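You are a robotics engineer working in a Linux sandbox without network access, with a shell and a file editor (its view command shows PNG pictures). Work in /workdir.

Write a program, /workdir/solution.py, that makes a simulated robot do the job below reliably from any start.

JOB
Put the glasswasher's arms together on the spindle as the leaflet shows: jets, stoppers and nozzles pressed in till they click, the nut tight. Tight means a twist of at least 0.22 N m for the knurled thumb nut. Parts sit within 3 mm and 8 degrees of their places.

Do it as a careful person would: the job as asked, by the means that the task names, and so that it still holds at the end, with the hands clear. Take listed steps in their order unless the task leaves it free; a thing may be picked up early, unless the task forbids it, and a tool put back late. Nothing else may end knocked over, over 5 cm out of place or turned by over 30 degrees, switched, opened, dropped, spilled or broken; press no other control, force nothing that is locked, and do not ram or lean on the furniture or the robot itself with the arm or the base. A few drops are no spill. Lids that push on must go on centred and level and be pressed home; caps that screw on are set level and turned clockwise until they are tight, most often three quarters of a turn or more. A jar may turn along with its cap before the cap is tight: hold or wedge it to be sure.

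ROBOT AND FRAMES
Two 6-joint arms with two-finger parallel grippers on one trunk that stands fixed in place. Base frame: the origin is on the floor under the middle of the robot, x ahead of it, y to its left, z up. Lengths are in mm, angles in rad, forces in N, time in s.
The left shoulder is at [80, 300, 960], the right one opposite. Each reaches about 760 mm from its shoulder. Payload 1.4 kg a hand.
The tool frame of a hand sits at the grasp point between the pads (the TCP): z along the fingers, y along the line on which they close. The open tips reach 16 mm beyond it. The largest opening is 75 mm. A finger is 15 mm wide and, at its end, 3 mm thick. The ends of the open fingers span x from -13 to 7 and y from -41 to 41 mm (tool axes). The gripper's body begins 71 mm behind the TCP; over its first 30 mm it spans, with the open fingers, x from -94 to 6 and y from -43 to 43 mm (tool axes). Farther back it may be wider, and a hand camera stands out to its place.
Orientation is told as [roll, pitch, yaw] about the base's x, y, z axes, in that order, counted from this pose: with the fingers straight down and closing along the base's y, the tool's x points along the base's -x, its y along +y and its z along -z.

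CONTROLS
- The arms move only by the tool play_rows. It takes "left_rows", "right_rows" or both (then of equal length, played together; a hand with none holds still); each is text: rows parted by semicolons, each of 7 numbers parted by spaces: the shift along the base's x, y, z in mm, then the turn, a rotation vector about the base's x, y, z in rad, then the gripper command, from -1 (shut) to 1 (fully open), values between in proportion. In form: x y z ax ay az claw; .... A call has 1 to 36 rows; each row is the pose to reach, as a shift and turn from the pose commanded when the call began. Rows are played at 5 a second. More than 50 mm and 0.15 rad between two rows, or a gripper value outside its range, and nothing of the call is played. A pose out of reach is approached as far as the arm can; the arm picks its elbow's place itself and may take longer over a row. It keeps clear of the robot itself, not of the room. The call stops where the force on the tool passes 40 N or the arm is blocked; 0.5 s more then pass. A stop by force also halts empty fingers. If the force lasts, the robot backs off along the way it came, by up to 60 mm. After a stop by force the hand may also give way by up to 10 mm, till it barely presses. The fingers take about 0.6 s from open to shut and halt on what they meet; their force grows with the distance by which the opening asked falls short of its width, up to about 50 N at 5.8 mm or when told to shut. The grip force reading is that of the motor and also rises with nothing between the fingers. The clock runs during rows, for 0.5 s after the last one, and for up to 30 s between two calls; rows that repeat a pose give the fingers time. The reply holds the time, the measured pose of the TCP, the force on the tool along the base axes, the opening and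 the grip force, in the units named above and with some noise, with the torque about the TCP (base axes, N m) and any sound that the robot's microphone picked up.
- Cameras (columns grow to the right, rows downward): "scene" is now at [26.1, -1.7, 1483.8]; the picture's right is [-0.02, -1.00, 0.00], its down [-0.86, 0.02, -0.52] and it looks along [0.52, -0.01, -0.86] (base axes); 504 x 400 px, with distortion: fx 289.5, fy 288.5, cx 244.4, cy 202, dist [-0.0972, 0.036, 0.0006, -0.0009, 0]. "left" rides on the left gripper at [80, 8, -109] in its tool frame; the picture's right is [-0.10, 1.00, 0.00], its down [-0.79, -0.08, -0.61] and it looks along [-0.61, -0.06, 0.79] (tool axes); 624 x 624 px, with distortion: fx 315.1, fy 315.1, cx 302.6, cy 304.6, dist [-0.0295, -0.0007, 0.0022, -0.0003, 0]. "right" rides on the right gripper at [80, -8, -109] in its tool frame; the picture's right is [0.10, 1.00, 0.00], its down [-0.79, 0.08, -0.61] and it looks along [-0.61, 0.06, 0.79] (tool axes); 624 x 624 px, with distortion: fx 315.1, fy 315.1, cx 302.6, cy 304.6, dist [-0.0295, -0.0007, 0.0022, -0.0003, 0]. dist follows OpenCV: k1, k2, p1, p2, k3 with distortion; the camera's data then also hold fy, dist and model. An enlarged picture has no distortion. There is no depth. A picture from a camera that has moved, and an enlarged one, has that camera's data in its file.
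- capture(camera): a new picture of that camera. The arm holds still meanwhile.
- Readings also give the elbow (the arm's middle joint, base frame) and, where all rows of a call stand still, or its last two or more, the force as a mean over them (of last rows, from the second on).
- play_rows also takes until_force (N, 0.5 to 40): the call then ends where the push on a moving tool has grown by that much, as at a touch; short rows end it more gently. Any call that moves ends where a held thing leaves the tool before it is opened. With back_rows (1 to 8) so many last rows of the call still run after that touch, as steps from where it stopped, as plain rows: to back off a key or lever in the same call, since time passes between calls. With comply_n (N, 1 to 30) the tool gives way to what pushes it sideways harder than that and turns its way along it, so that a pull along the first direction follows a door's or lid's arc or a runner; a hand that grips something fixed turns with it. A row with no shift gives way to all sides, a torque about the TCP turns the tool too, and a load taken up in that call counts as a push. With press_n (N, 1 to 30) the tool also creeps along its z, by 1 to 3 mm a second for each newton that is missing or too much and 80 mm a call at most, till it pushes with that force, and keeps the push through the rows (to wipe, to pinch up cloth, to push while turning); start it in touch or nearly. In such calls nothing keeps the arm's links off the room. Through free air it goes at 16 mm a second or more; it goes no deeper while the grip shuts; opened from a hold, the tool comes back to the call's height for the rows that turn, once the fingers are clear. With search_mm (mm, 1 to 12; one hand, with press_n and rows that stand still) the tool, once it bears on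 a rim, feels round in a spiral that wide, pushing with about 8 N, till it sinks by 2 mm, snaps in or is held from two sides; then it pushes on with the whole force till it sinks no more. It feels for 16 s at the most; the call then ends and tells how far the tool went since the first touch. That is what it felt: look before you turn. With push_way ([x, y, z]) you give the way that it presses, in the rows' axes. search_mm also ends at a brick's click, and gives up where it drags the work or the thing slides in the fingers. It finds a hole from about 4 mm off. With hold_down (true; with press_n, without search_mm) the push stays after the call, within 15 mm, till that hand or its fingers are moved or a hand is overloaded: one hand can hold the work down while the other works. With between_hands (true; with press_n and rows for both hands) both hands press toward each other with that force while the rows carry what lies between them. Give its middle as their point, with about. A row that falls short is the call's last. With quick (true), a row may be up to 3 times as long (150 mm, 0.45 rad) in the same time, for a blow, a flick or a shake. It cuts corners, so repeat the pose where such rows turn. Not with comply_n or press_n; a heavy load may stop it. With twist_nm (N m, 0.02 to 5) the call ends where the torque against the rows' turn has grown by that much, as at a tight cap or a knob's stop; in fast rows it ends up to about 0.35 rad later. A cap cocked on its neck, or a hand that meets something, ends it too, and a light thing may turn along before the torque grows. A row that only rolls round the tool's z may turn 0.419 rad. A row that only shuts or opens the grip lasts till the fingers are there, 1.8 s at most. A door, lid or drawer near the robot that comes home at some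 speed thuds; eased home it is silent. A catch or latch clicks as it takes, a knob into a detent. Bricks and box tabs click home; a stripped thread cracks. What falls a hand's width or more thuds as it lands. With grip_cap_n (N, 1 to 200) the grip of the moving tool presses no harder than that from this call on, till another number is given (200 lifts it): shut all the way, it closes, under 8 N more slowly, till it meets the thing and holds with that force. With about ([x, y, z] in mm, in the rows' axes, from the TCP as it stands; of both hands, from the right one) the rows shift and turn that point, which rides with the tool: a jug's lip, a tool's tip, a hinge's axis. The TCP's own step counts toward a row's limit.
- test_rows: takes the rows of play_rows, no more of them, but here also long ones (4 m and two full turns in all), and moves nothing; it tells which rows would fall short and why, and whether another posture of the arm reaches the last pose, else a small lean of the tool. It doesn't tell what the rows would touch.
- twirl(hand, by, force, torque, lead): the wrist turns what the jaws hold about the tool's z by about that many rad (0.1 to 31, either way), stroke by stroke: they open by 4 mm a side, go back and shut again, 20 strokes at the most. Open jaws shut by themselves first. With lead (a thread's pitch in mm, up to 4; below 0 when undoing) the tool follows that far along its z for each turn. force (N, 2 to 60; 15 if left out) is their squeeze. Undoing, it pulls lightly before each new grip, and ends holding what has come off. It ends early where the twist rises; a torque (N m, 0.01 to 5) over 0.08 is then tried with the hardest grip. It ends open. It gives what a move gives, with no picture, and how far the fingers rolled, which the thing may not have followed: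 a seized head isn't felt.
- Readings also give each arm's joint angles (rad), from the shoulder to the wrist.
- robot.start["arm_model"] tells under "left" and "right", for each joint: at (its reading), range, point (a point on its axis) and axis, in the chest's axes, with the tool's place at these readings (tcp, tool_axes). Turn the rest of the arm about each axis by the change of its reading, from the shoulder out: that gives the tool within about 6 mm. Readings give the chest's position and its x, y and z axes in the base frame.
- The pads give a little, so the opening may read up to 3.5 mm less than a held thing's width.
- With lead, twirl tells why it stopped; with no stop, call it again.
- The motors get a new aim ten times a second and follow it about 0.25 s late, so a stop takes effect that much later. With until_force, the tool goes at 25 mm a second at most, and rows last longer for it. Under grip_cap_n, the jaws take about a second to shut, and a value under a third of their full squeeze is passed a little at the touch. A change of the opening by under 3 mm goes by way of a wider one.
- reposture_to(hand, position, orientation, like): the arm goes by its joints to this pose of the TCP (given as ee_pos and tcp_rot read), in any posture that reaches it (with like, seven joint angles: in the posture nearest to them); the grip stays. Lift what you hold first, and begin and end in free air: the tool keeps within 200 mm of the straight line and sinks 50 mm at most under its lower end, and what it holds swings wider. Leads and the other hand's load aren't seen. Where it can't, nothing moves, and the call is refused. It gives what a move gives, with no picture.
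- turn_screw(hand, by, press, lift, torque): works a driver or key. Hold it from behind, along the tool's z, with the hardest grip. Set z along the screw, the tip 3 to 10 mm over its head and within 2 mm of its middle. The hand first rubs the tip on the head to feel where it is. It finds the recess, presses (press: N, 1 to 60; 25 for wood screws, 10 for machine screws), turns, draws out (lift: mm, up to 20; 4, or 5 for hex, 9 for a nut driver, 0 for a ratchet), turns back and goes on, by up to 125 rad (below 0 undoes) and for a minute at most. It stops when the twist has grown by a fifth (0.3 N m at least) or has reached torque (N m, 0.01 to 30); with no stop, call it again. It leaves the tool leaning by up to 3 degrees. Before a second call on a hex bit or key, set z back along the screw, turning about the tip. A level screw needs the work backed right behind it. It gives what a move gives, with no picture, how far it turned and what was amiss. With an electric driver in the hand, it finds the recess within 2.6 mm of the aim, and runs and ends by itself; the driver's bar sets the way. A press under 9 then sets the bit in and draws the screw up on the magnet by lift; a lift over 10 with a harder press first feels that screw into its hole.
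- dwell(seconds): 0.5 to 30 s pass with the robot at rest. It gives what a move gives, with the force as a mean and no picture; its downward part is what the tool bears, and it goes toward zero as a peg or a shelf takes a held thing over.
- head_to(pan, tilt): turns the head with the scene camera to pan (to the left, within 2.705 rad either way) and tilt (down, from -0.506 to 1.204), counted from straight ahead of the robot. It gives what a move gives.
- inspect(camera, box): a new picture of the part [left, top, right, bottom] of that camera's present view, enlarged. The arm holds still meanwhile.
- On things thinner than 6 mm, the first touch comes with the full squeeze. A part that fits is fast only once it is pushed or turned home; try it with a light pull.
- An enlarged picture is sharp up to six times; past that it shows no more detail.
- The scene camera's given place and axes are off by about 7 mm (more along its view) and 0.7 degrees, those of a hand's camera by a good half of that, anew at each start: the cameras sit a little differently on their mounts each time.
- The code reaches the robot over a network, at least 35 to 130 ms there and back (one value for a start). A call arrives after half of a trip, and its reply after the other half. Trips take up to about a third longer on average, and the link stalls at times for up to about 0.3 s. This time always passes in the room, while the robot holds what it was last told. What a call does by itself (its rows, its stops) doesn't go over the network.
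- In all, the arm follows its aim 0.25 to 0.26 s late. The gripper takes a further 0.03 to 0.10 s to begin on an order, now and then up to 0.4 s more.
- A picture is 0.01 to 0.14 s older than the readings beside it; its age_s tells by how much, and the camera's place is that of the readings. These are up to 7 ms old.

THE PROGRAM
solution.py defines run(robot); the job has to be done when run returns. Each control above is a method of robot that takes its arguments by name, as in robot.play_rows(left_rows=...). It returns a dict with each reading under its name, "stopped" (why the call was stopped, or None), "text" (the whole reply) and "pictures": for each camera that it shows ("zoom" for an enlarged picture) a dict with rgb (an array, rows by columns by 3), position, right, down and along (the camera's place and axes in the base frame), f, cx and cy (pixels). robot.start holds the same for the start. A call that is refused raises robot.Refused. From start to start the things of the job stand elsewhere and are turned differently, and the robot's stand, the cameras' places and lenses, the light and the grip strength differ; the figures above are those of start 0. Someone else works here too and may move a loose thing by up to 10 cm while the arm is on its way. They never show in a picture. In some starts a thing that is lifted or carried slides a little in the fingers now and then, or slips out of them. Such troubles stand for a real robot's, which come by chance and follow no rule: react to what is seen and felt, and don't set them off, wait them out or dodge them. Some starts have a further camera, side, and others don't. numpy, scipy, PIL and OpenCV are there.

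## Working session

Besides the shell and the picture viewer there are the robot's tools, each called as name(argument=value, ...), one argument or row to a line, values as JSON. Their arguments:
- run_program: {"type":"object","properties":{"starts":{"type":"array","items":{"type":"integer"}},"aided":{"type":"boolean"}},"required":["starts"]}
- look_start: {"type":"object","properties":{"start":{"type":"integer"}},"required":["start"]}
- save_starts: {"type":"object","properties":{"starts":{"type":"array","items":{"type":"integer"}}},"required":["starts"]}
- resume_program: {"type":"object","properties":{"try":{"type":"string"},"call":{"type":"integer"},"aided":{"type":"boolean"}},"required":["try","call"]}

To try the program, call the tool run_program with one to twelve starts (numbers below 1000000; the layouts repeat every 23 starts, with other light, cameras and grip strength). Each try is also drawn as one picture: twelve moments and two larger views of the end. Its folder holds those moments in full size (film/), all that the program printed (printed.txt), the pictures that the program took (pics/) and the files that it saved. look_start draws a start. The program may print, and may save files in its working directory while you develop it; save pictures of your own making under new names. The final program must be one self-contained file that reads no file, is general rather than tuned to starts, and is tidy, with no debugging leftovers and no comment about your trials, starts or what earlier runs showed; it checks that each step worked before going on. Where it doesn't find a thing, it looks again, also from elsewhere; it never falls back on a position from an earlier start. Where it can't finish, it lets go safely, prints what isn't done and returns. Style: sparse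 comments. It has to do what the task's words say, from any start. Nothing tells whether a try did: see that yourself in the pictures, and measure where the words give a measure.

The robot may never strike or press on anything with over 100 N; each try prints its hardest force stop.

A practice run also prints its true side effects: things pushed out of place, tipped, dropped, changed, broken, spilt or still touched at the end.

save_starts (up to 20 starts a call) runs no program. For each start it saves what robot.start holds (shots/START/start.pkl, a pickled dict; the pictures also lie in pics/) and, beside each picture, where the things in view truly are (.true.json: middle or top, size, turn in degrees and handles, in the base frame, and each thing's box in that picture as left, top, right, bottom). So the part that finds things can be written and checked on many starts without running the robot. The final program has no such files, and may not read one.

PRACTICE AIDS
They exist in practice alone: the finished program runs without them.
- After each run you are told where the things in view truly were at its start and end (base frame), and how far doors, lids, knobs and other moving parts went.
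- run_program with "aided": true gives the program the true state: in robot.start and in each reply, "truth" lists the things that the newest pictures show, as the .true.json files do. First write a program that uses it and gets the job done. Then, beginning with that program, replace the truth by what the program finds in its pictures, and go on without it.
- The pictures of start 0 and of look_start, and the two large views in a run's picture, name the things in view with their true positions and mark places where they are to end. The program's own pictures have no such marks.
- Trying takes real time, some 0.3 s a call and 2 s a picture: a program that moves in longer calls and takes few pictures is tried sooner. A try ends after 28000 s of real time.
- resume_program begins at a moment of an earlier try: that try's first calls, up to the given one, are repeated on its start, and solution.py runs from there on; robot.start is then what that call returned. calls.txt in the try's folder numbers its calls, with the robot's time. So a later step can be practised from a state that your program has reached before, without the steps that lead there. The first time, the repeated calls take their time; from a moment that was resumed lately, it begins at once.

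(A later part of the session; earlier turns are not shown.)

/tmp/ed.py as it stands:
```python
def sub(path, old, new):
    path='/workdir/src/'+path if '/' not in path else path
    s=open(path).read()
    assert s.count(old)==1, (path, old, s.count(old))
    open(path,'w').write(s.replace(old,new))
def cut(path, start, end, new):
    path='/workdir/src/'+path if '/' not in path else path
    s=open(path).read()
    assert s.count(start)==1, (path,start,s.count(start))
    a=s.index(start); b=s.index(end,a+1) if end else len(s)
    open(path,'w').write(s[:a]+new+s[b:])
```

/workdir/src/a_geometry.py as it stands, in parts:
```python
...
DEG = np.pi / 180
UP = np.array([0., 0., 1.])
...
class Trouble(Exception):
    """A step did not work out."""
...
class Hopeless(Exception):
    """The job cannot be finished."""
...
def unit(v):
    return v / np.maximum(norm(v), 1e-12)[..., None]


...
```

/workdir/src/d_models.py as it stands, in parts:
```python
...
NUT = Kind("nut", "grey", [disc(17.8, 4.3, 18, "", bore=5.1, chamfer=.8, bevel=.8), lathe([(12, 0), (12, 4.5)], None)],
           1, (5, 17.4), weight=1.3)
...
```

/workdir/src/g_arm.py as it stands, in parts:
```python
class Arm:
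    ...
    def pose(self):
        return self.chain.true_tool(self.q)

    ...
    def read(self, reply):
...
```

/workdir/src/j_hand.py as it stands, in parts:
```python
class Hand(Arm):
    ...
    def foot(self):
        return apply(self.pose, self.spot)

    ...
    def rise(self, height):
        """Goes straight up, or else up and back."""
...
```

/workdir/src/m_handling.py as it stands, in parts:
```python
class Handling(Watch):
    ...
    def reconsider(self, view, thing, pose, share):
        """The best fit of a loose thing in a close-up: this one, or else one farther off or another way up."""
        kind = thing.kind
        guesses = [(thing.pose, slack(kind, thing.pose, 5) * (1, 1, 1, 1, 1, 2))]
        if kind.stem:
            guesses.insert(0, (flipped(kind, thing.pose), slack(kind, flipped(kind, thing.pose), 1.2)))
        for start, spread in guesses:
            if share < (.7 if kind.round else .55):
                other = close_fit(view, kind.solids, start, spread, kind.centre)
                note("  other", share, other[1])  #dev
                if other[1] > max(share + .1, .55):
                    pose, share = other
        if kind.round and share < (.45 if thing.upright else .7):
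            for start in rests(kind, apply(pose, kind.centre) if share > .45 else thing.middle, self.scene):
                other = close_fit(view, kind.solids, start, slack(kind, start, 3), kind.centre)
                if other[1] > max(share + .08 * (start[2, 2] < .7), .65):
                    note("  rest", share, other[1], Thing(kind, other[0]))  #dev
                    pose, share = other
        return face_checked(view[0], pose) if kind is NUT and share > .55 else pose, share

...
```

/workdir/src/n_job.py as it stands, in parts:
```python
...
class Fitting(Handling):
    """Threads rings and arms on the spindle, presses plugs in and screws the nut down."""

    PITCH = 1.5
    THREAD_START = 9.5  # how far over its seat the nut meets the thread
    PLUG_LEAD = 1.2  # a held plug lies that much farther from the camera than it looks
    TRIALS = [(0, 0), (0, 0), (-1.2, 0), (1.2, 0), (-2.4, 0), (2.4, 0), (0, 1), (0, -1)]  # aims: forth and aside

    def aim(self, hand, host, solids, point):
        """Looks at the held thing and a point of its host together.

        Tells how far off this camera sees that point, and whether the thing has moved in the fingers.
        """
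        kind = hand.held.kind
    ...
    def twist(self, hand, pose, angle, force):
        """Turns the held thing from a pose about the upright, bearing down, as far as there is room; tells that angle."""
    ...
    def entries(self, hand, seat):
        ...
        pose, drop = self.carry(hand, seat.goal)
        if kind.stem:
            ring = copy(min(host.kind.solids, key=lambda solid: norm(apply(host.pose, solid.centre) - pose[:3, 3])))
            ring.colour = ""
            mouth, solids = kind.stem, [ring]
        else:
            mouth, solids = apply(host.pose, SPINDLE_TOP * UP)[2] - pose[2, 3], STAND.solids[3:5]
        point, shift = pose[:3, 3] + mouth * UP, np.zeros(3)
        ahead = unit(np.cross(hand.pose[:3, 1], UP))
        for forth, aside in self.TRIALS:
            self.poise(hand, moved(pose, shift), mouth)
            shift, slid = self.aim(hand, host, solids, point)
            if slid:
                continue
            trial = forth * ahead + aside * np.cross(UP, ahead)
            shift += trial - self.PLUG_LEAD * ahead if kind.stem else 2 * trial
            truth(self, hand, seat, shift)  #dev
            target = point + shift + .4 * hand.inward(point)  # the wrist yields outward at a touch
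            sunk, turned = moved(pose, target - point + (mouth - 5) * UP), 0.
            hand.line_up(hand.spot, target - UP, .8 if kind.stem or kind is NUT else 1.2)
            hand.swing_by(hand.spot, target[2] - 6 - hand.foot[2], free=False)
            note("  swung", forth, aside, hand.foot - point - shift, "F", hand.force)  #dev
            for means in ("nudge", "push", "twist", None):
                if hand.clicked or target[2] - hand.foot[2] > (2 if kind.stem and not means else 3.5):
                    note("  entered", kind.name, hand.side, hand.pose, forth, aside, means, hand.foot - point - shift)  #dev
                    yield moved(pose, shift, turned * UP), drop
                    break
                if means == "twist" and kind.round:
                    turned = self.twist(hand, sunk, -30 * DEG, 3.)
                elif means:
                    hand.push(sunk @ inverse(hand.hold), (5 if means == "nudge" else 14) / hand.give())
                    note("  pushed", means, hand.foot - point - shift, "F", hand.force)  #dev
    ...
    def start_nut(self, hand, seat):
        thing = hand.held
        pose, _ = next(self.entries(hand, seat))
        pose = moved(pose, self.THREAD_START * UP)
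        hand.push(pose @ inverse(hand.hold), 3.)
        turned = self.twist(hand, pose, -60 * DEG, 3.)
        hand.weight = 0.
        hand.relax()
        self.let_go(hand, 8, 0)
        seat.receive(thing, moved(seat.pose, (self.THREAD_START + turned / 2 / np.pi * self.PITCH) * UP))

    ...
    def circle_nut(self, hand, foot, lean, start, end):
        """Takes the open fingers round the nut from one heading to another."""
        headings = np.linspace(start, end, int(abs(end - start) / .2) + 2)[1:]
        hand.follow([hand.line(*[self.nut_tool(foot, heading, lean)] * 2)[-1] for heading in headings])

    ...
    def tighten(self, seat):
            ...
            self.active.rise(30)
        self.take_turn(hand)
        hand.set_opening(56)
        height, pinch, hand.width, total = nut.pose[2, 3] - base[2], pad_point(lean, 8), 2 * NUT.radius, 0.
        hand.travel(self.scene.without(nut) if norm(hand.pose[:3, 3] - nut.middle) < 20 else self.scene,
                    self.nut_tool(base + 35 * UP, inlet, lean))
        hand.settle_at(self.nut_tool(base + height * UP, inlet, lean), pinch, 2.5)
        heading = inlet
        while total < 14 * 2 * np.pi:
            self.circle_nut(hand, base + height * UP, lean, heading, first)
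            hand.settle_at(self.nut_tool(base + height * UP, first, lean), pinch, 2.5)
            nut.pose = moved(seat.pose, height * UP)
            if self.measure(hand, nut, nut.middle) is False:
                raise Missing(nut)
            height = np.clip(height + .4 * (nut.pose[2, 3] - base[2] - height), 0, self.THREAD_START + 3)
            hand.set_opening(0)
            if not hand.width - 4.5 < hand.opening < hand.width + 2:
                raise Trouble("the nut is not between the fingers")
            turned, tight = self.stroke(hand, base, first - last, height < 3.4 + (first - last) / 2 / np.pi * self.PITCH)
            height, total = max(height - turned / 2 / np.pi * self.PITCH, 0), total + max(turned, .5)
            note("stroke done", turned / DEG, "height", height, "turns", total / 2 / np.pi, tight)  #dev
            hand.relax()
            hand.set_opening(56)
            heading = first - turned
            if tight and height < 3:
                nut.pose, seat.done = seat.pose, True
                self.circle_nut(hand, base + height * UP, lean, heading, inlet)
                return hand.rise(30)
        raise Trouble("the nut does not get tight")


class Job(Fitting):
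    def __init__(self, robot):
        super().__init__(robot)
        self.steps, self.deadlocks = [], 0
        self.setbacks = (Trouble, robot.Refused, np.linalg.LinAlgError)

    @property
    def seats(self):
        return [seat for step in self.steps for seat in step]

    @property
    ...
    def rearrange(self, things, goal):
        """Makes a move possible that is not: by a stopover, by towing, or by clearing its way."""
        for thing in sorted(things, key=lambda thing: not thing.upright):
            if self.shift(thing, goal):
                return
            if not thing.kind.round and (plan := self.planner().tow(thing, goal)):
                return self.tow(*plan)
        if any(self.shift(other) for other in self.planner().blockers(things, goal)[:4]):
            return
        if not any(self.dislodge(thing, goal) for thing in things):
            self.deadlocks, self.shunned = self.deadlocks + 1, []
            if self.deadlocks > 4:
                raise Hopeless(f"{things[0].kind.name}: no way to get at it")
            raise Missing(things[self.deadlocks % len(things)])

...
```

```bash
cd /workdir && python3 - <<'E'
exec(open('/workdir/dev/ed.py').read())
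sub('m_handling.py','(.45 if thing.upright else .7)','(.45 if thing.upright else .78)')
sub('m_handling.py','max(share + .08 * (start[2, 2] < .7), .65)','max(share + (.05 if start[2, 2] > .7 else .1), .65)')
sub('n_job.py','''    PLUG_LEAD = 1.2  # a held plug lies that much farther from the camera than it looks''','''    LEAD = 1.2  # a held plug or nut lies that much farther from the camera than it looks''')
sub('n_job.py','''        for forth, aside in self.TRIALS:''','''        for number, (forth, aside) in enumerate(self.TRIALS):''')
sub('n_job.py','''            shift += trial - self.PLUG_LEAD * ahead if kind.stem else 2 * trial
''','''            shift += trial * (1 if kind.stem else 2) - self.LEAD * ahead * snug
''')
sub('n_job.py','''        ahead = unit(np.cross(hand.pose[:3, 1], UP))
''','''        ahead, snug = unit(np.cross(hand.pose[:3, 1], UP)), kind.stem > 0 or kind is NUT
''')
sub('n_job.py','''.8 if kind.stem or kind is NUT else 1.2)''','''.8 if snug else 1.2)''')
sub('n_job.py','''(2 if kind.stem and not means else 3.5)''','''(1.4 - .4 * number if kind.stem and not means else 3.5)''')
sub('n_job.py','''        turned = self.twist(hand, pose, -60 * DEG, 3.)
''','''        turned = self.twist(hand, pose, -60 * DEG, 3.)
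        if hand.foot[2] < pose[2, 3] - 5:
            raise Trouble("the nut does not take the thread")
''')
sub('n_job.py','''        while total < 14 * 2 * np.pi:
''','''        while not seat.done and total < 14 * 2 * np.pi:
''')
cut('n_job.py','''            heading = first - turned
''','''

class Job''','''            heading, seat.done = first - turned, tight and height < 3
        self.circle_nut(hand, base + height * UP, lean, heading, inlet)
        hand.rise(30)
        if not seat.done:
            raise Hopeless("the nut does not get tight")
        nut.pose = seat.pose
''')
sub('n_job.py','''for thing in things):
            self.deadlocks''','''for thing in things if thing.kind.round or self.deadlocks):
            self.deadlocks''')
E
cat src/g_arm.py src/j_hand.py; cat dev/mock.py | head -30
```

```text
class Arm:
    """Moves one arm. Each motor trails its command by a lag of friction, and each link its motor by some play."""

    STIFFNESS = vec(80, 80, 80, 10, 10, 10)  # N m per rad
    BAND = vec(6, 22, 15, 14, 10, 11) / 1000

    def __init__(self, robot, side):
        self.robot, self.side = robot, side
        self.chain = Chain(robot.start["arm_model"][side], np.array(robot.start["chest position"]))
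        self.ahead, self.behind = self.BAND.copy(), -self.BAND  # the lags, which are learnt on the way
        self.motors = np.array(robot.start[side + "_joint angles"])[JOINTS]
        self.claw, self.play, self.bend, self.lost = 1., np.zeros(6), 0., False
        self.clicks = []  # 1 for each plug heard to snap in, -1 for each heard to pop out
        self.weight, self.spot = 0., np.zeros(3)  # what the tool carries, and where on it that and any push act
        self.read(robot.start)
        self.aim = self.motors

    @property
    def slack(self):
        return np.maximum(-self.chain.errors[46:], 1e-5)

    @property
    def q(self):
        return self.motors - self.slack * self.play

    @property
    def pose(self):
        return self.chain.true_tool(self.q)

    @property
    def clicked(self):
        return self.clicks[-1:] == [1]

    def listen(self, reply):
        self.clicks += [1 if word == "snap" else -1 for word in re.findall("snap|pop", str(reply.get("heard")))]
        return reply

    def pass_through(self, motors):
        self.play = np.clip(self.play + (motors - self.motors) / self.slack, -1, 1)
        self.motors = motors

    def read(self, reply):
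        roll, pitch, yaw = reply[self.side + "_tcp_rot"]
        axes = turn(yaw * UP) @ turn([0, pitch, 0]) @ turn([roll, 0, 0]) @ TOOL_DOWN
        joints = np.array(reply[self.side + "_joint angles"])[JOINTS]
        finer = self.chain.solve(frame(axes, reply[self.side + "_ee_pos"]))
        self.pass_through(joints if finer is None or np.abs(finer - joints).max() > .05 else finer)
        self.opening = reply[self.side + "_opening"]
        self.force = np.array(reply.get(self.side + "_mean force", reply[self.side + "_ft_force"]))
        self.torque = np.array(reply[self.side + "_torque"])
        self.reply = self.listen(reply)

    def wait(self, seconds):
        self.read(self.robot.dwell(seconds=seconds))

    def send(self, aims, claw=None, **options):
        """Plays commanded joint angles as rows; tells why the call was stopped, if it was."""
        self.claw = self.claw if claw is None else claw
        for first in range(0, len(aims), 36):
            origin = self.chain.forward(self.aim)
            rows = [[*gap(self.chain.forward(aim), origin), self.claw] for aim in aims[first:first + 36]]
            text = "; ".join(" ".join(f"{value:.5f}" for value in row) for row in rows)
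            self.read(self.robot.play_rows(**{self.side + "_rows": text}, **options))
            self.aim = aims[first + len(rows) - 1]
            self.lost |= any("out of reach" in key for key in self.reply)
            if self.reply["stopped"]:
                self.aim, self.bend, self.lost = self.motors, 0., True
                break
        return self.reply["stopped"]

    def resync(self):
        """After a stop the command is no longer known; this sets it anew."""
        if self.lost:
            pose = self.chain.forward(self.motors)
            angles = Rotation.from_matrix(pose[:3, :3] @ TOOL_DOWN).as_euler("xyz")
            try:
                self.listen(self.robot.reposture_to(hand=self.side, position=pose[:3, 3].tolist(),
                                                    orientation=angles.tolist(), like=np.insert(self.motors, 2, 0).tolist()))
                self.aim, self.bend, self.lost = self.motors, 0., False
                self.wait(.5)
            except self.robot.Refused:
                pass

    def rows_to(self, start, end, step):
        """Even joint steps in which the tool goes no farther than step."""
        count = int(np.abs(end - start)[:3].max() / .12) + 1
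        while True:
            path = np.linspace(start, end, count + 1)
            poses = [self.chain.forward(q) for q in path]
            worst = max(max(norm(g[:3]) / step, norm(g[3:]) / .14) for g in map(gap, poses[1:], poses))
            if worst <= 1:
                return list(path[1:])
            count = max(count + 1, int(count * worst))

    def follow(self, path, step=45., rest=2, pause=False, free=True, push=0., **options):
        """Takes the links through these angles, each led by its lag, and eases out. A joint that stays is unloaded."""
        self.resync()
        aims, start, last, way = [self.aim], self.motors, self.q, np.zeros(6)
        for q in path:
            moves = np.abs(q - last) > .0007
            if pause and not moves.any() and q is not path[-1]:
                continue
            way, last = np.where(moves, np.sign(q - last), way), np.where(moves, q, last)
            lead = np.select([way > 0, way < 0], [self.ahead, self.behind], (self.ahead + self.behind) / 2)
            bend = self.bending(q) * (self.weight - push)
            if len(aims) == 1 and step < 45:
                aims += self.rows_to(self.aim, start + .85 * lead + (self.bend if push else bend), 45.)
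            elif pause and len(aims) > 1:
                aims += [aims[-1]]
            motors = np.where(way, last + self.slack * way, start)
            aims += self.rows_to(aims[-1], motors + lead + bend, step)
            if q is not path[-1]:
                self.pass_through(motors)
        aims[-1:] = [aims[-1] + share * (aims[-2] - aims[-1]) for share in (.4, .1, 0)]
        self.bend = bend
        stopped = self.send(aims[1:] + aims[-1:] * rest, **options)
        lag = self.aim - self.motors - bend
        LAGS.append((self.side, start, self.motors, way, lag, step, free, self.ahead.copy(), self.behind.copy()))  #dev
        if free and not self.lost:
            slid = (np.abs(self.motors - start) > .003) | (way * lag > way * lead)
            learn = (.7 if step < 5 else .35) * slid * (way * lag > 0) * (np.abs(lag) < 3 * self.BAND)
            self.ahead += learn * (way > 0) * (lag - self.ahead)
            self.behind += learn * (way < 0) * (lag - self.behind)
        return stopped

    def jacobian(self, point, q=None):
        _, axes, points, _ = self.chain.true_walk(self.q if q is None else q, 0.)
        return np.c_[np.cross(axes, point - points), axes].T

    def near_angles(self, goal, point):
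        """Angles that bring a point of the tool to its place at the goal and spare the wrist small changes."""
        q = self.chain.reach(goal, -.02)
        if q is None:
            raise Trouble("out of reach")
        spared = (np.abs(q - self.q) < .012) & (np.arange(6) >= 4)
        q = np.where(spared, self.q, q)
        miss = apply(goal, point) - apply(self.chain.true_tool(q), point)
        q[:3] += np.linalg.solve(self.jacobian(apply(goal, point), q)[:3, :3], miss)
        return q

    def nudge(self, goal, point=(0, 0, 0), step=3., **options):
        return self.follow([self.near_angles(goal, point)], step, **options)

    def swing(self, place, q=None):
        """How a place on the tool moves with the base, the shoulder and the wrist's pitch."""
        return self.jacobian(place, q)[:3, [0, 1, 3]]

    def line_up(self, point, target, within, tries=6):
        """Trims base and wrist till a swing of the shoulder alone would take a point of the tool to the target."""
        for left in range(tries, -1, -1):
            place = apply(self.pose, point)
            slopes = self.swing(place)
            change = np.linalg.solve(slopes, target - place)
            misses = np.abs(change) * norm(np.cross(slopes.T, unit(slopes[:, 1])))
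            note("    line_up", misses * np.sign(change), "height", place[2] - target[2])  #dev
            if misses.max() < within * (1.5 - left / tries / 2) or not left:
                return misses.max()
            change *= misses > .6 * within
            height = (place + slopes @ change - target)[2]
            change[1] = (5 - height) / slopes[2, 1] * (height < 2.5)
            self.follow([self.q + np.insert(change, [2, 3, 3], 0)], 6., 1)

    def swing_by(self, point, rise, **options):
        """Raises or lowers a point of the tool with the shoulder alone."""
        self.follow([self.q + np.eye(6)[1] * rise / self.swing(apply(self.pose, point))[2, 1]], 5., 1, **options)

    def bending(self, q):
        """How far each joint yields to a newton that pushes the spot up."""
        return self.jacobian(apply(self.chain.true_tool(q), self.spot), q)[2] / self.STIFFNESS / 1000

    def give(self):
        """How far the spot then yields."""
        return 1000 * self.bending(self.q) ** 2 @ self.STIFFNESS

    def push(self, goal, force):
        """Bears down with a force, bending each joint just as far as that takes."""
        return self.follow([self.near_angles(goal, self.spot)], 12., free=False, push=force)

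    def relax(self):
        """Takes the command back to where the joints are, so that the tool presses no more."""
        self.follow([self.q], 20., 1, free=False)

    def line(self, end, start=None, step=15.):
        """Joint angles along a straight line of the true tool."""
        start = self.pose if start is None else start
        whole = gap(end, start)
        count = int(max(norm(whole[:3]) / step, norm(whole[3:]) / .1)) + 1
        path = [self.chain.reach(moved(start, *np.split(whole * k / count, 2)), -.02) for k in range(1, count + 1)]
        if any(q is None for q in path):
            raise Trouble("out of reach")
        return path

    def glide(self, end, step=20., **options):
        return self.follow(self.line(end, step=step), step, **options)

    def set_opening(self, opening, **options):
        self.send([self.aim] * 2, float(np.clip(opening / 37.5 - 1, -1, 1)), **options)

    def look(self, window=None):
        """A picture of the hand camera, or of a window of its view."""
        if window is None:
            data = self.listen(self.robot.capture(camera=self.side))["pictures"][self.side]
        else:
            data = self.listen(self.robot.inspect(camera=self.side, box=window))["pictures"]["zoom"]
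        picture = Picture(data, self.side, self.motors, self.play, self.opening)
        self.chain.place(picture)
        return picture


class Hand(Arm):
    """An arm that knows what it holds and keeps clear of the things in the scene."""

    def __init__(self, robot, side):
        super().__init__(robot, side)
        self.held = self.hold = self.lens = None  # hold: the held thing's pose in the tool frame
        self.pinch, self.width = np.zeros(3), 60.
        self.home = frame(tool_axes(0, 0), [260, SIDES[side] * 480, 1000])

    @property
    def foot(self):
        return apply(self.pose, self.spot)

    def send(self, aims, claw=None, **options):
        stopped = super().send(aims, claw, **options)
        if self.held and (self.opening < self.width - 5 or "left the tool" in str(stopped)):
            raise Missing(self.release())
        return stopped

    def inward(self, point):
        return unit((self.chain.shoulder - point) * [1, 1, 0])

    def take(self, thing, hold, pinch, width):
        self.held, self.hold, self.pinch, self.width = thing, hold, pinch, width
        self.spot = hold[:3, 3]

    def release(self):
        thing, self.held, self.weight = self.held, None, 0.
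        thing.pose, self.spot = self.pose @ self.hold, self.pinch
        return thing

    def clearance(self, scene, tool, opening, q=None, within=15., table=True):
        points, ways, berth = gripper_skin()
        room = scene.clearance(apply(tool, points + opening * ways), berth, within + 4, table)
        if q is None:
            return room
        joints = self.chain.walk(q)[2]
        wrist = [joints[3], (joints[2] + 3 * joints[3]) / 4, joints[4] + 20 * unit(joints[4] - joints[5])]
        return min(room, scene.clearance(np.array(wrist), 50., within + 50))

    def has_spare(self, tool, length):
        """Whether the arm could reach that much farther out."""
        return self.chain.reach(moved(tool, -length * self.inward(tool[:3, 3])), 0.) is not None

    def fits(self, scene, tools, opening, margin):
        """Whether the tool reaches all these poses with room to spare."""
        return all(self.clearance(scene, tool, opening) > margin and (q := self.chain.reach(tool)) is not None
                   and self.clearance(scene, tool, opening, q) > margin for tool in tools)

    def room_at(self, scene, q, within=25.):
        tool = self.chain.true_tool(q)
        room = self.clearance(scene, tool, self.opening, q, within)
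        if self.held:
            room = min(room, scene.clearance(apply(tool @ self.hold, self.held.kind.skin), 0., within))
        return room

    def lifted(self, q, height):
        """Angles for the tool raised to a height, drawn toward the shoulder if need be."""
        pose = self.chain.true_tool(q)
        if pose[2, 3] > height - 5:
            return q
        for back in (0, 15, 35, 60, 90):
            raised = self.chain.reach(moved(pose, (height - pose[2, 3]) * UP + back * self.inward(pose[:3, 3])), .01)
            if raised is not None:
                return raised
        return None

    def is_clear(self, scene, path):
        """Whether a path keeps its distance, which may taper toward both ends."""
        lever = 100 + (self.held.kind.radius if self.held else 0)
        samples = [path[0]]
        for a, b in zip(path, path[1:]):
            step = gap(self.chain.forward(b), self.chain.forward(a))
            length = max(norm(step[:3]) + lever * norm(step[3:]), 250 * np.abs(b - a)[:3].max())
            samples += list(np.linspace(a, b, int(length / 12) + 2)[1:])
        tools = np.array([self.chain.forward(q)[:3, 3] for q in samples])
        first, last = (self.room_at(scene, q) - 1.5 for q in (path[0], path[-1]))
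        wanted = np.minimum(16, np.minimum(first + .06 * norm(tools - tools[0]), last + .06 * norm(tools - tools[-1])))
        order = np.argsort(np.arange(len(samples)) % 4, kind="stable")
        return all(self.room_at(scene, samples[k]) >= wanted[k] for k in order)

    def way_up(self, scene, q):
        """A clear way up from these angles, which may first go aside; or None."""
        for aside in (np.zeros(3), *circle(35, 25, count=6), *circle(80, 40, count=6)):
            via = self.chain.reach(moved(self.chain.true_tool(q), aside), -.01)
            if via is not None and (top := self.lifted(via, 950)) is not None and self.is_clear(scene, [q, via, top]):
                return [via, top]
        return None

    def routes(self, scene, goal):
        yield [goal]
        start, end = (self.chain.true_tool(q)[:3, 3] for q in (self.q, goal))
        for height in (820, 860, 905, 950, 1000):
            up, over = self.lifted(self.q, height), self.lifted(goal, height)
            if up is None or over is None or height < min(start[2], end[2]) + 5:
                continue
            yield [up, over, goal]
            for share in (1., .5, 0.):
                tucked = (up + over) / 2 if share == .5 else (up if share else over).copy()
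                tucked[0], tucked[5] = (up[0] + over[0]) / 2, up[5] + (1 - share) * (over[5] - up[5])
                pose = self.chain.true_tool(tucked)
                pose[:3, 3] += 90 * self.inward(pose[:3, 3])
                if (tucked := self.chain.reach(pose)) is not None:
                    yield [up, tucked, over, goal]
        if (up := self.way_up(scene, self.q)) and (down := self.way_up(scene, goal)):
            yield [*up, *down[::-1], goal]

    def travel(self, scene, pose):
        """Goes to a pose by the lowest way that is clear."""
        self.resync()
        goal = self.chain.reach(pose, -.01)
        if goal is None:
            raise Trouble("out of reach")
        scene = scene.without(self.held)
        for route in self.routes(scene, goal):
            if self.is_clear(scene, [self.q, *route]):
                if self.follow(route, 40., pause=True):
                    raise Trouble("stopped on the way")
                return
        raise Trouble("no clear way")

    def rise(self, height):
        """Goes straight up, or else up and back."""
        for back in (0, .3, .8) if height > 1 else ():
            try:
                return self.glide(moved(self.pose, height * (UP + back * self.inward(self.foot))), 12., free=not self.held)
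            except Missing:
                raise
            except Trouble:
                continue

    def settle_at(self, goal, point=(0, 0, 0), within=.6, tries=7):
        """Nudges till a point of the tool is where it would be at the goal; tells the miss that is left."""
        for tried in range(tries):
            if norm(apply(goal, point) - apply(self.pose, point)) < within * (1 + tried / tries):
                break
            self.nudge(goal, point)
        return apply(self.pose, point) - apply(goal, point)

    def look(self, window=None):
        picture = super().look(window)
        if self.lens is not None:
            picture.white = self.lens.white
        return picture

    def camera_at(self, tool):
        """What the camera would be with the tool at this pose."""
        camera = copy(self.lens)
        camera.pose, camera.tool = tool @ inverse(self.lens.tool) @ self.lens.pose, tool
        return camera

    def zoom(self, point, radius):
        camera = self.camera_at(self.pose)
        half = np.clip(radius * camera.f / max(camera.local(point)[2], 1), 52, 300)
        centre = np.clip(camera.project(point), half, camera.size - 1 - half)
        return self.look([int(value) for value in (*(centre - half), *(centre + half))])
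# offline: the whole job on a kinematic mock with true vision and random slips
exec(open('/workdir/dev/lib.py').read())
import json
KIND={v:next(k for k in PARTS if k.name==n) for n,v in NAMES.items()}
class Refused(Exception): pass
class Mock:
    Refused=Refused
    def __init__(s,start,rng,slip):
        s.start=start; s.rng=rng; s.slip=slip; s.t=0; s.n=0
    def attach(s,job,true):
        s.job=job; s.true=true; s.H={h.side:dict(h=h,aim=h.motors.copy(),q=h.motors.copy(),open=75.,held=None,hold=None) for h in job.hands}; s.turns=0; s.snapped=set()
    def reply(s,heard=None,stopped=None):
        r={'stopped':stopped,'heard':heard,'t':s.t}; s.n+=1
        for side,d in s.H.items():
            p=d['h'].chain.forward(d['q'])
            r.update({side+'_tcp_rot':Rotation.from_matrix(p[:3,:3]@TOOL_DOWN).as_euler('xyz'),side+'_ee_pos':p[:3,3],side+'_joint angles':np.insert(d['q'],2,0),side+'_opening':d['open'],side+'_ft_force':[0,0,0],side+'_finger_force':0,side+'_torque':[0,0,max(.08,(s.turns-6.2)*11)]})
        return r
    def dwell(s,seconds): s.t+=seconds; return s.reply()
    def reposture_to(s,hand,position,orientation,like):
        s.H[hand]['aim']=s.H[hand]['q'].copy(); s.t+=1; return s.reply()
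    def seat_at(s,t,within):
        for seat in s.job.seats:
            if seat.kind is t.kind and norm((seat.pose[:3,3]-t.pose[:3,3])[:2])<within and tilt_of(t.pose)<.2 and not any(o is not t and o.kind is t.kind and norm(o.pose[:3,3]-seat.pose[:3,3])<3 for o in s.true.things):
                if t.pose[2,3]<(seat.pose[2,3]+t.kind.stem if t.kind.stem else TABLE+SPINDLE_TOP): return seat
    def land(s,t,scatter):
        others=s.true.without(t)
        if seat:=s.seat_at(t,5):
            t.pose=moved(seat.pose,(9.5 if t.kind is NUT else 2 if t.kind.stem and t not in s.snapped else 0)*UP); return
        for k in range(500):
            c=t.middle+s.rng.normal(size=3)*(scatter+k*.15); c[2]=TABLE; k_=t.kind
```

```bash
cd /workdir && ls src dev && wc -l src/*.py && cat build.sh && cat dev/build_log.sh && ./build.sh /tmp/x.py && wc /tmp/x.py && python3 -m py_compile /tmp/x.py && (python3 -m pyflakes /tmp/x.py || true)
```

```text
dev:
__pycache__
ard.py
base.py
build_log.sh
c0.pkl
dbg.py
ed.py
fit.py
harness.py
jpgs.py
kin.py
lib.py
measure.py
mock.py
mont.py
msum.sh
multi.py
pick.py
seg.sh
sfm.py
sum.sh
t_aim.py
t_cal.py
t_cal2.py
t_drop.py
t_enter.py
t_find.py
t_fit.py
t_lags.py
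t_meas.py
t_nook.py
t_nut.py
t_plan.py
t_plugs.py
t_rev.py
t_rev2.py
t_swing.py

src:
a_geometry.py
b_kinematics.py
c_shapes.py
d_models.py
e_edges.py
f_calibration.py
g_arm.py
h_scene.py
i_finding.py
j_hand.py
k_plans.py
l_watch.py
m_handling.py
n_job.py
   186 src/a_geometry.py
   136 src/b_kinematics.py
    76 src/c_shapes.py
   108 src/d_models.py
   211 src/e_edges.py
   170 src/f_calibration.py
   209 src/g_arm.py
    88 src/h_scene.py
   218 src/i_finding.py
   158 src/j_hand.py
   443 src/k_plans.py
   137 src/l_watch.py
   282 src/m_handling.py
   467 src/n_job.py
  2889 total
#!/bin/bash
# builds the final single file; output path as $1
cat /workdir/src/*.py | grep -v '#dev$' > ${1:-/workdir/solution.py}
#!/bin/bash
# self-contained file with the logging harness inlined; $1 = minutes
cd /workdir
{ cat src/*.py; echo "import glob,pickle,sys,os,time"; echo "np.set_printoptions(precision=2,suppress=True,linewidth=200)"
  sed -n '/^def flip/,/^def gam/p' dev/lib.py; cat dev/harness.py; echo "def run(robot): dev_run(robot,minutes=${1:-130},troubles=30)"; } > solution.py
  2833  17727 143332 /tmp/x.py
python3.13: No module named pyflakes
```

```bash
cd /workdir; cat dev/mock.py | head -60; cat dev/msum.sh
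```

```text
# offline: the whole job on a kinematic mock with true vision and random slips
exec(open('/workdir/dev/lib.py').read())
import json
KIND={v:next(k for k in PARTS if k.name==n) for n,v in NAMES.items()}
class Refused(Exception): pass
class Mock:
    Refused=Refused
    def __init__(s,start,rng,slip):
        s.start=start; s.rng=rng; s.slip=slip; s.t=0; s.n=0
    def attach(s,job,true):
        s.job=job; s.true=true; s.H={h.side:dict(h=h,aim=h.motors.copy(),q=h.motors.copy(),open=75.,held=None,hold=None) for h in job.hands}; s.turns=0; s.snapped=set()
    def reply(s,heard=None,stopped=None):
        r={'stopped':stopped,'heard':heard,'t':s.t}; s.n+=1
        for side,d in s.H.items():
            p=d['h'].chain.forward(d['q'])
            r.update({side+'_tcp_rot':Rotation.from_matrix(p[:3,:3]@TOOL_DOWN).as_euler('xyz'),side+'_ee_pos':p[:3,3],side+'_joint angles':np.insert(d['q'],2,0),side+'_opening':d['open'],side+'_ft_force':[0,0,0],side+'_finger_force':0,side+'_torque':[0,0,max(.08,(s.turns-6.2)*11)]})
        return r
    def dwell(s,seconds): s.t+=seconds; return s.reply()
    def reposture_to(s,hand,position,orientation,like):
        s.H[hand]['aim']=s.H[hand]['q'].copy(); s.t+=1; return s.reply()
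    def seat_at(s,t,within):
        for seat in s.job.seats:
            if seat.kind is t.kind and norm((seat.pose[:3,3]-t.pose[:3,3])[:2])<within and tilt_of(t.pose)<.2 and not any(o is not t and o.kind is t.kind and norm(o.pose[:3,3]-seat.pose[:3,3])<3 for o in s.true.things):
                if t.pose[2,3]<(seat.pose[2,3]+t.kind.stem if t.kind.stem else TABLE+SPINDLE_TOP): return seat
    def land(s,t,scatter):
        others=s.true.without(t)
        if seat:=s.seat_at(t,5):
            t.pose=moved(seat.pose,(9.5 if t.kind is NUT else 2 if t.kind.stem and t not in s.snapped else 0)*UP); return
        for k in range(500):
            c=t.middle+s.rng.normal(size=3)*(scatter+k*.15); c[2]=TABLE; k_=t.kind
            if not k_.round:
                roll=np.arctan2(t.pose[2,1],t.pose[2,2]); roll=np.sign(roll)*np.ceil(abs(roll)/(np.pi/2)-.2)*np.pi/2
                if abs(abs(roll)-np.pi/2)<.1 and abs(np.arctan2(t.pose[2,1],t.pose[2,2]))>1.7: roll=0
                args=(yaw_of(t.pose)+s.rng.normal()*(scatter+k*.15)/100,0,roll)
            elif scatter: args=[(0,0,0),(0,0,np.pi),(s.rng.uniform(0,6.3),np.pi/2,0)][s.rng.choice(3,p=[.15,.05,.8] if k_.stem or k_ is SLEEVE else [.8,.2,0] if k_ is NUT else [1,0,0])]
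            else: args=(0,0,0) if t.pose[2,2]>.7 else (0,0,np.pi) if t.pose[2,2]<-.7 else (np.arctan2(t.pose[1,2],t.pose[0,2]),np.pi/2,0)
            if k_ in(SLEEVE,BUSH) and args[2]: args=(0,0,0)
            c[2]=others.ground(c[None])[0] if k_.round else TABLE
            pose=resting(k_,c,*args)
            if others.clearance(apply(pose,k_.skin),table=False)>-.3: t.pose=pose; return
    def play_rows(s,**k):
        side='left' if 'left_rows' in k else 'right'; d=s.H[side]; h=d['h']; rows=np.array([r.split() for r in k[side+'_rows'].split(';')],float)
        assert len(rows)<=36; steps=np.diff(np.vstack([np.zeros(7),rows]),axis=0); assert norm(steps[:,:3]).max()<=50 and norm(steps[:,3:6]).max()<=.155,steps
        o=h.chain.forward(d['aim']); heard=None; s.t+=.7+.2*len(rows)
        for row in (rows if np.linalg.norm(h.bend-d.get('bend',0))<.004 else rows[-1:]):
            q=h.chain.solve(moved(o,row[:3],row[3:6]))
            if q is None: note('   mock: out of reach'); continue
            d['aim']=q; before=h.chain.true_tool(d['q']); q=q-h.bend; d['q']=np.clip(d['q'],q-Arm.BAND,q+Arm.BAND); tool=h.chain.true_tool(d['q']); t=d['held']
            if t:
                if t.kind is NUT and s.seat_at(t,4): s.turns-=gap(tool,before)[5]/2/np.pi; t.pose=moved(s.seat_at(t,4).pose,max(9.5-1.5*s.turns,0)*UP) if t.pose[2,3]<TABLE+124 else tool@d['hold']; continue
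                t.pose=tool@d['hold']
                if t.kind.stem and (seat:=s.seat_at(t,3)) and t.pose[2,3]<seat.pose[2,3]+1.5 and t not in s.snapped and d['lucky']: s.snapped.add(t); heard='snap'
                d['fuse']-=1
                if d['fuse']==0:
                    d['held']=None; d['open']=0.; s.land(t,3+(t.pose[2,3]-TABLE)/3); note('   mock: slip',t); d['aim']=d['q'].copy()
                    return s.reply('thud','the held thing left the tool')
            elif d['open']<1:
                tip=apply(tool,[3,0,16])
                for t in s.true.things:
                    if t.kind.stem and s.seat_at(t,3) and t not in s.snapped and norm(tip-t.middle-10*UP)<5: s.snapped.add(t); heard='snap'; s.land(t,0)
#!/bin/bash
for i in "$@"; do grep -ahE "== fit|!! t|relay|mock|rake|strokes|press on" /tmp/mock_$i.log | cut -c1-90 | sed -E 's/^\[[0-9]+ t[0-9]+ c([0-9]+)\]/\1/; s/yaw.*//; s/ \[[ 0-9.-]*\] / /; s/(Missing).*/\1/; s/== fit //; s/press on.*/P/' | tr '\n' ';' | tr -s ' '; echo; done
```

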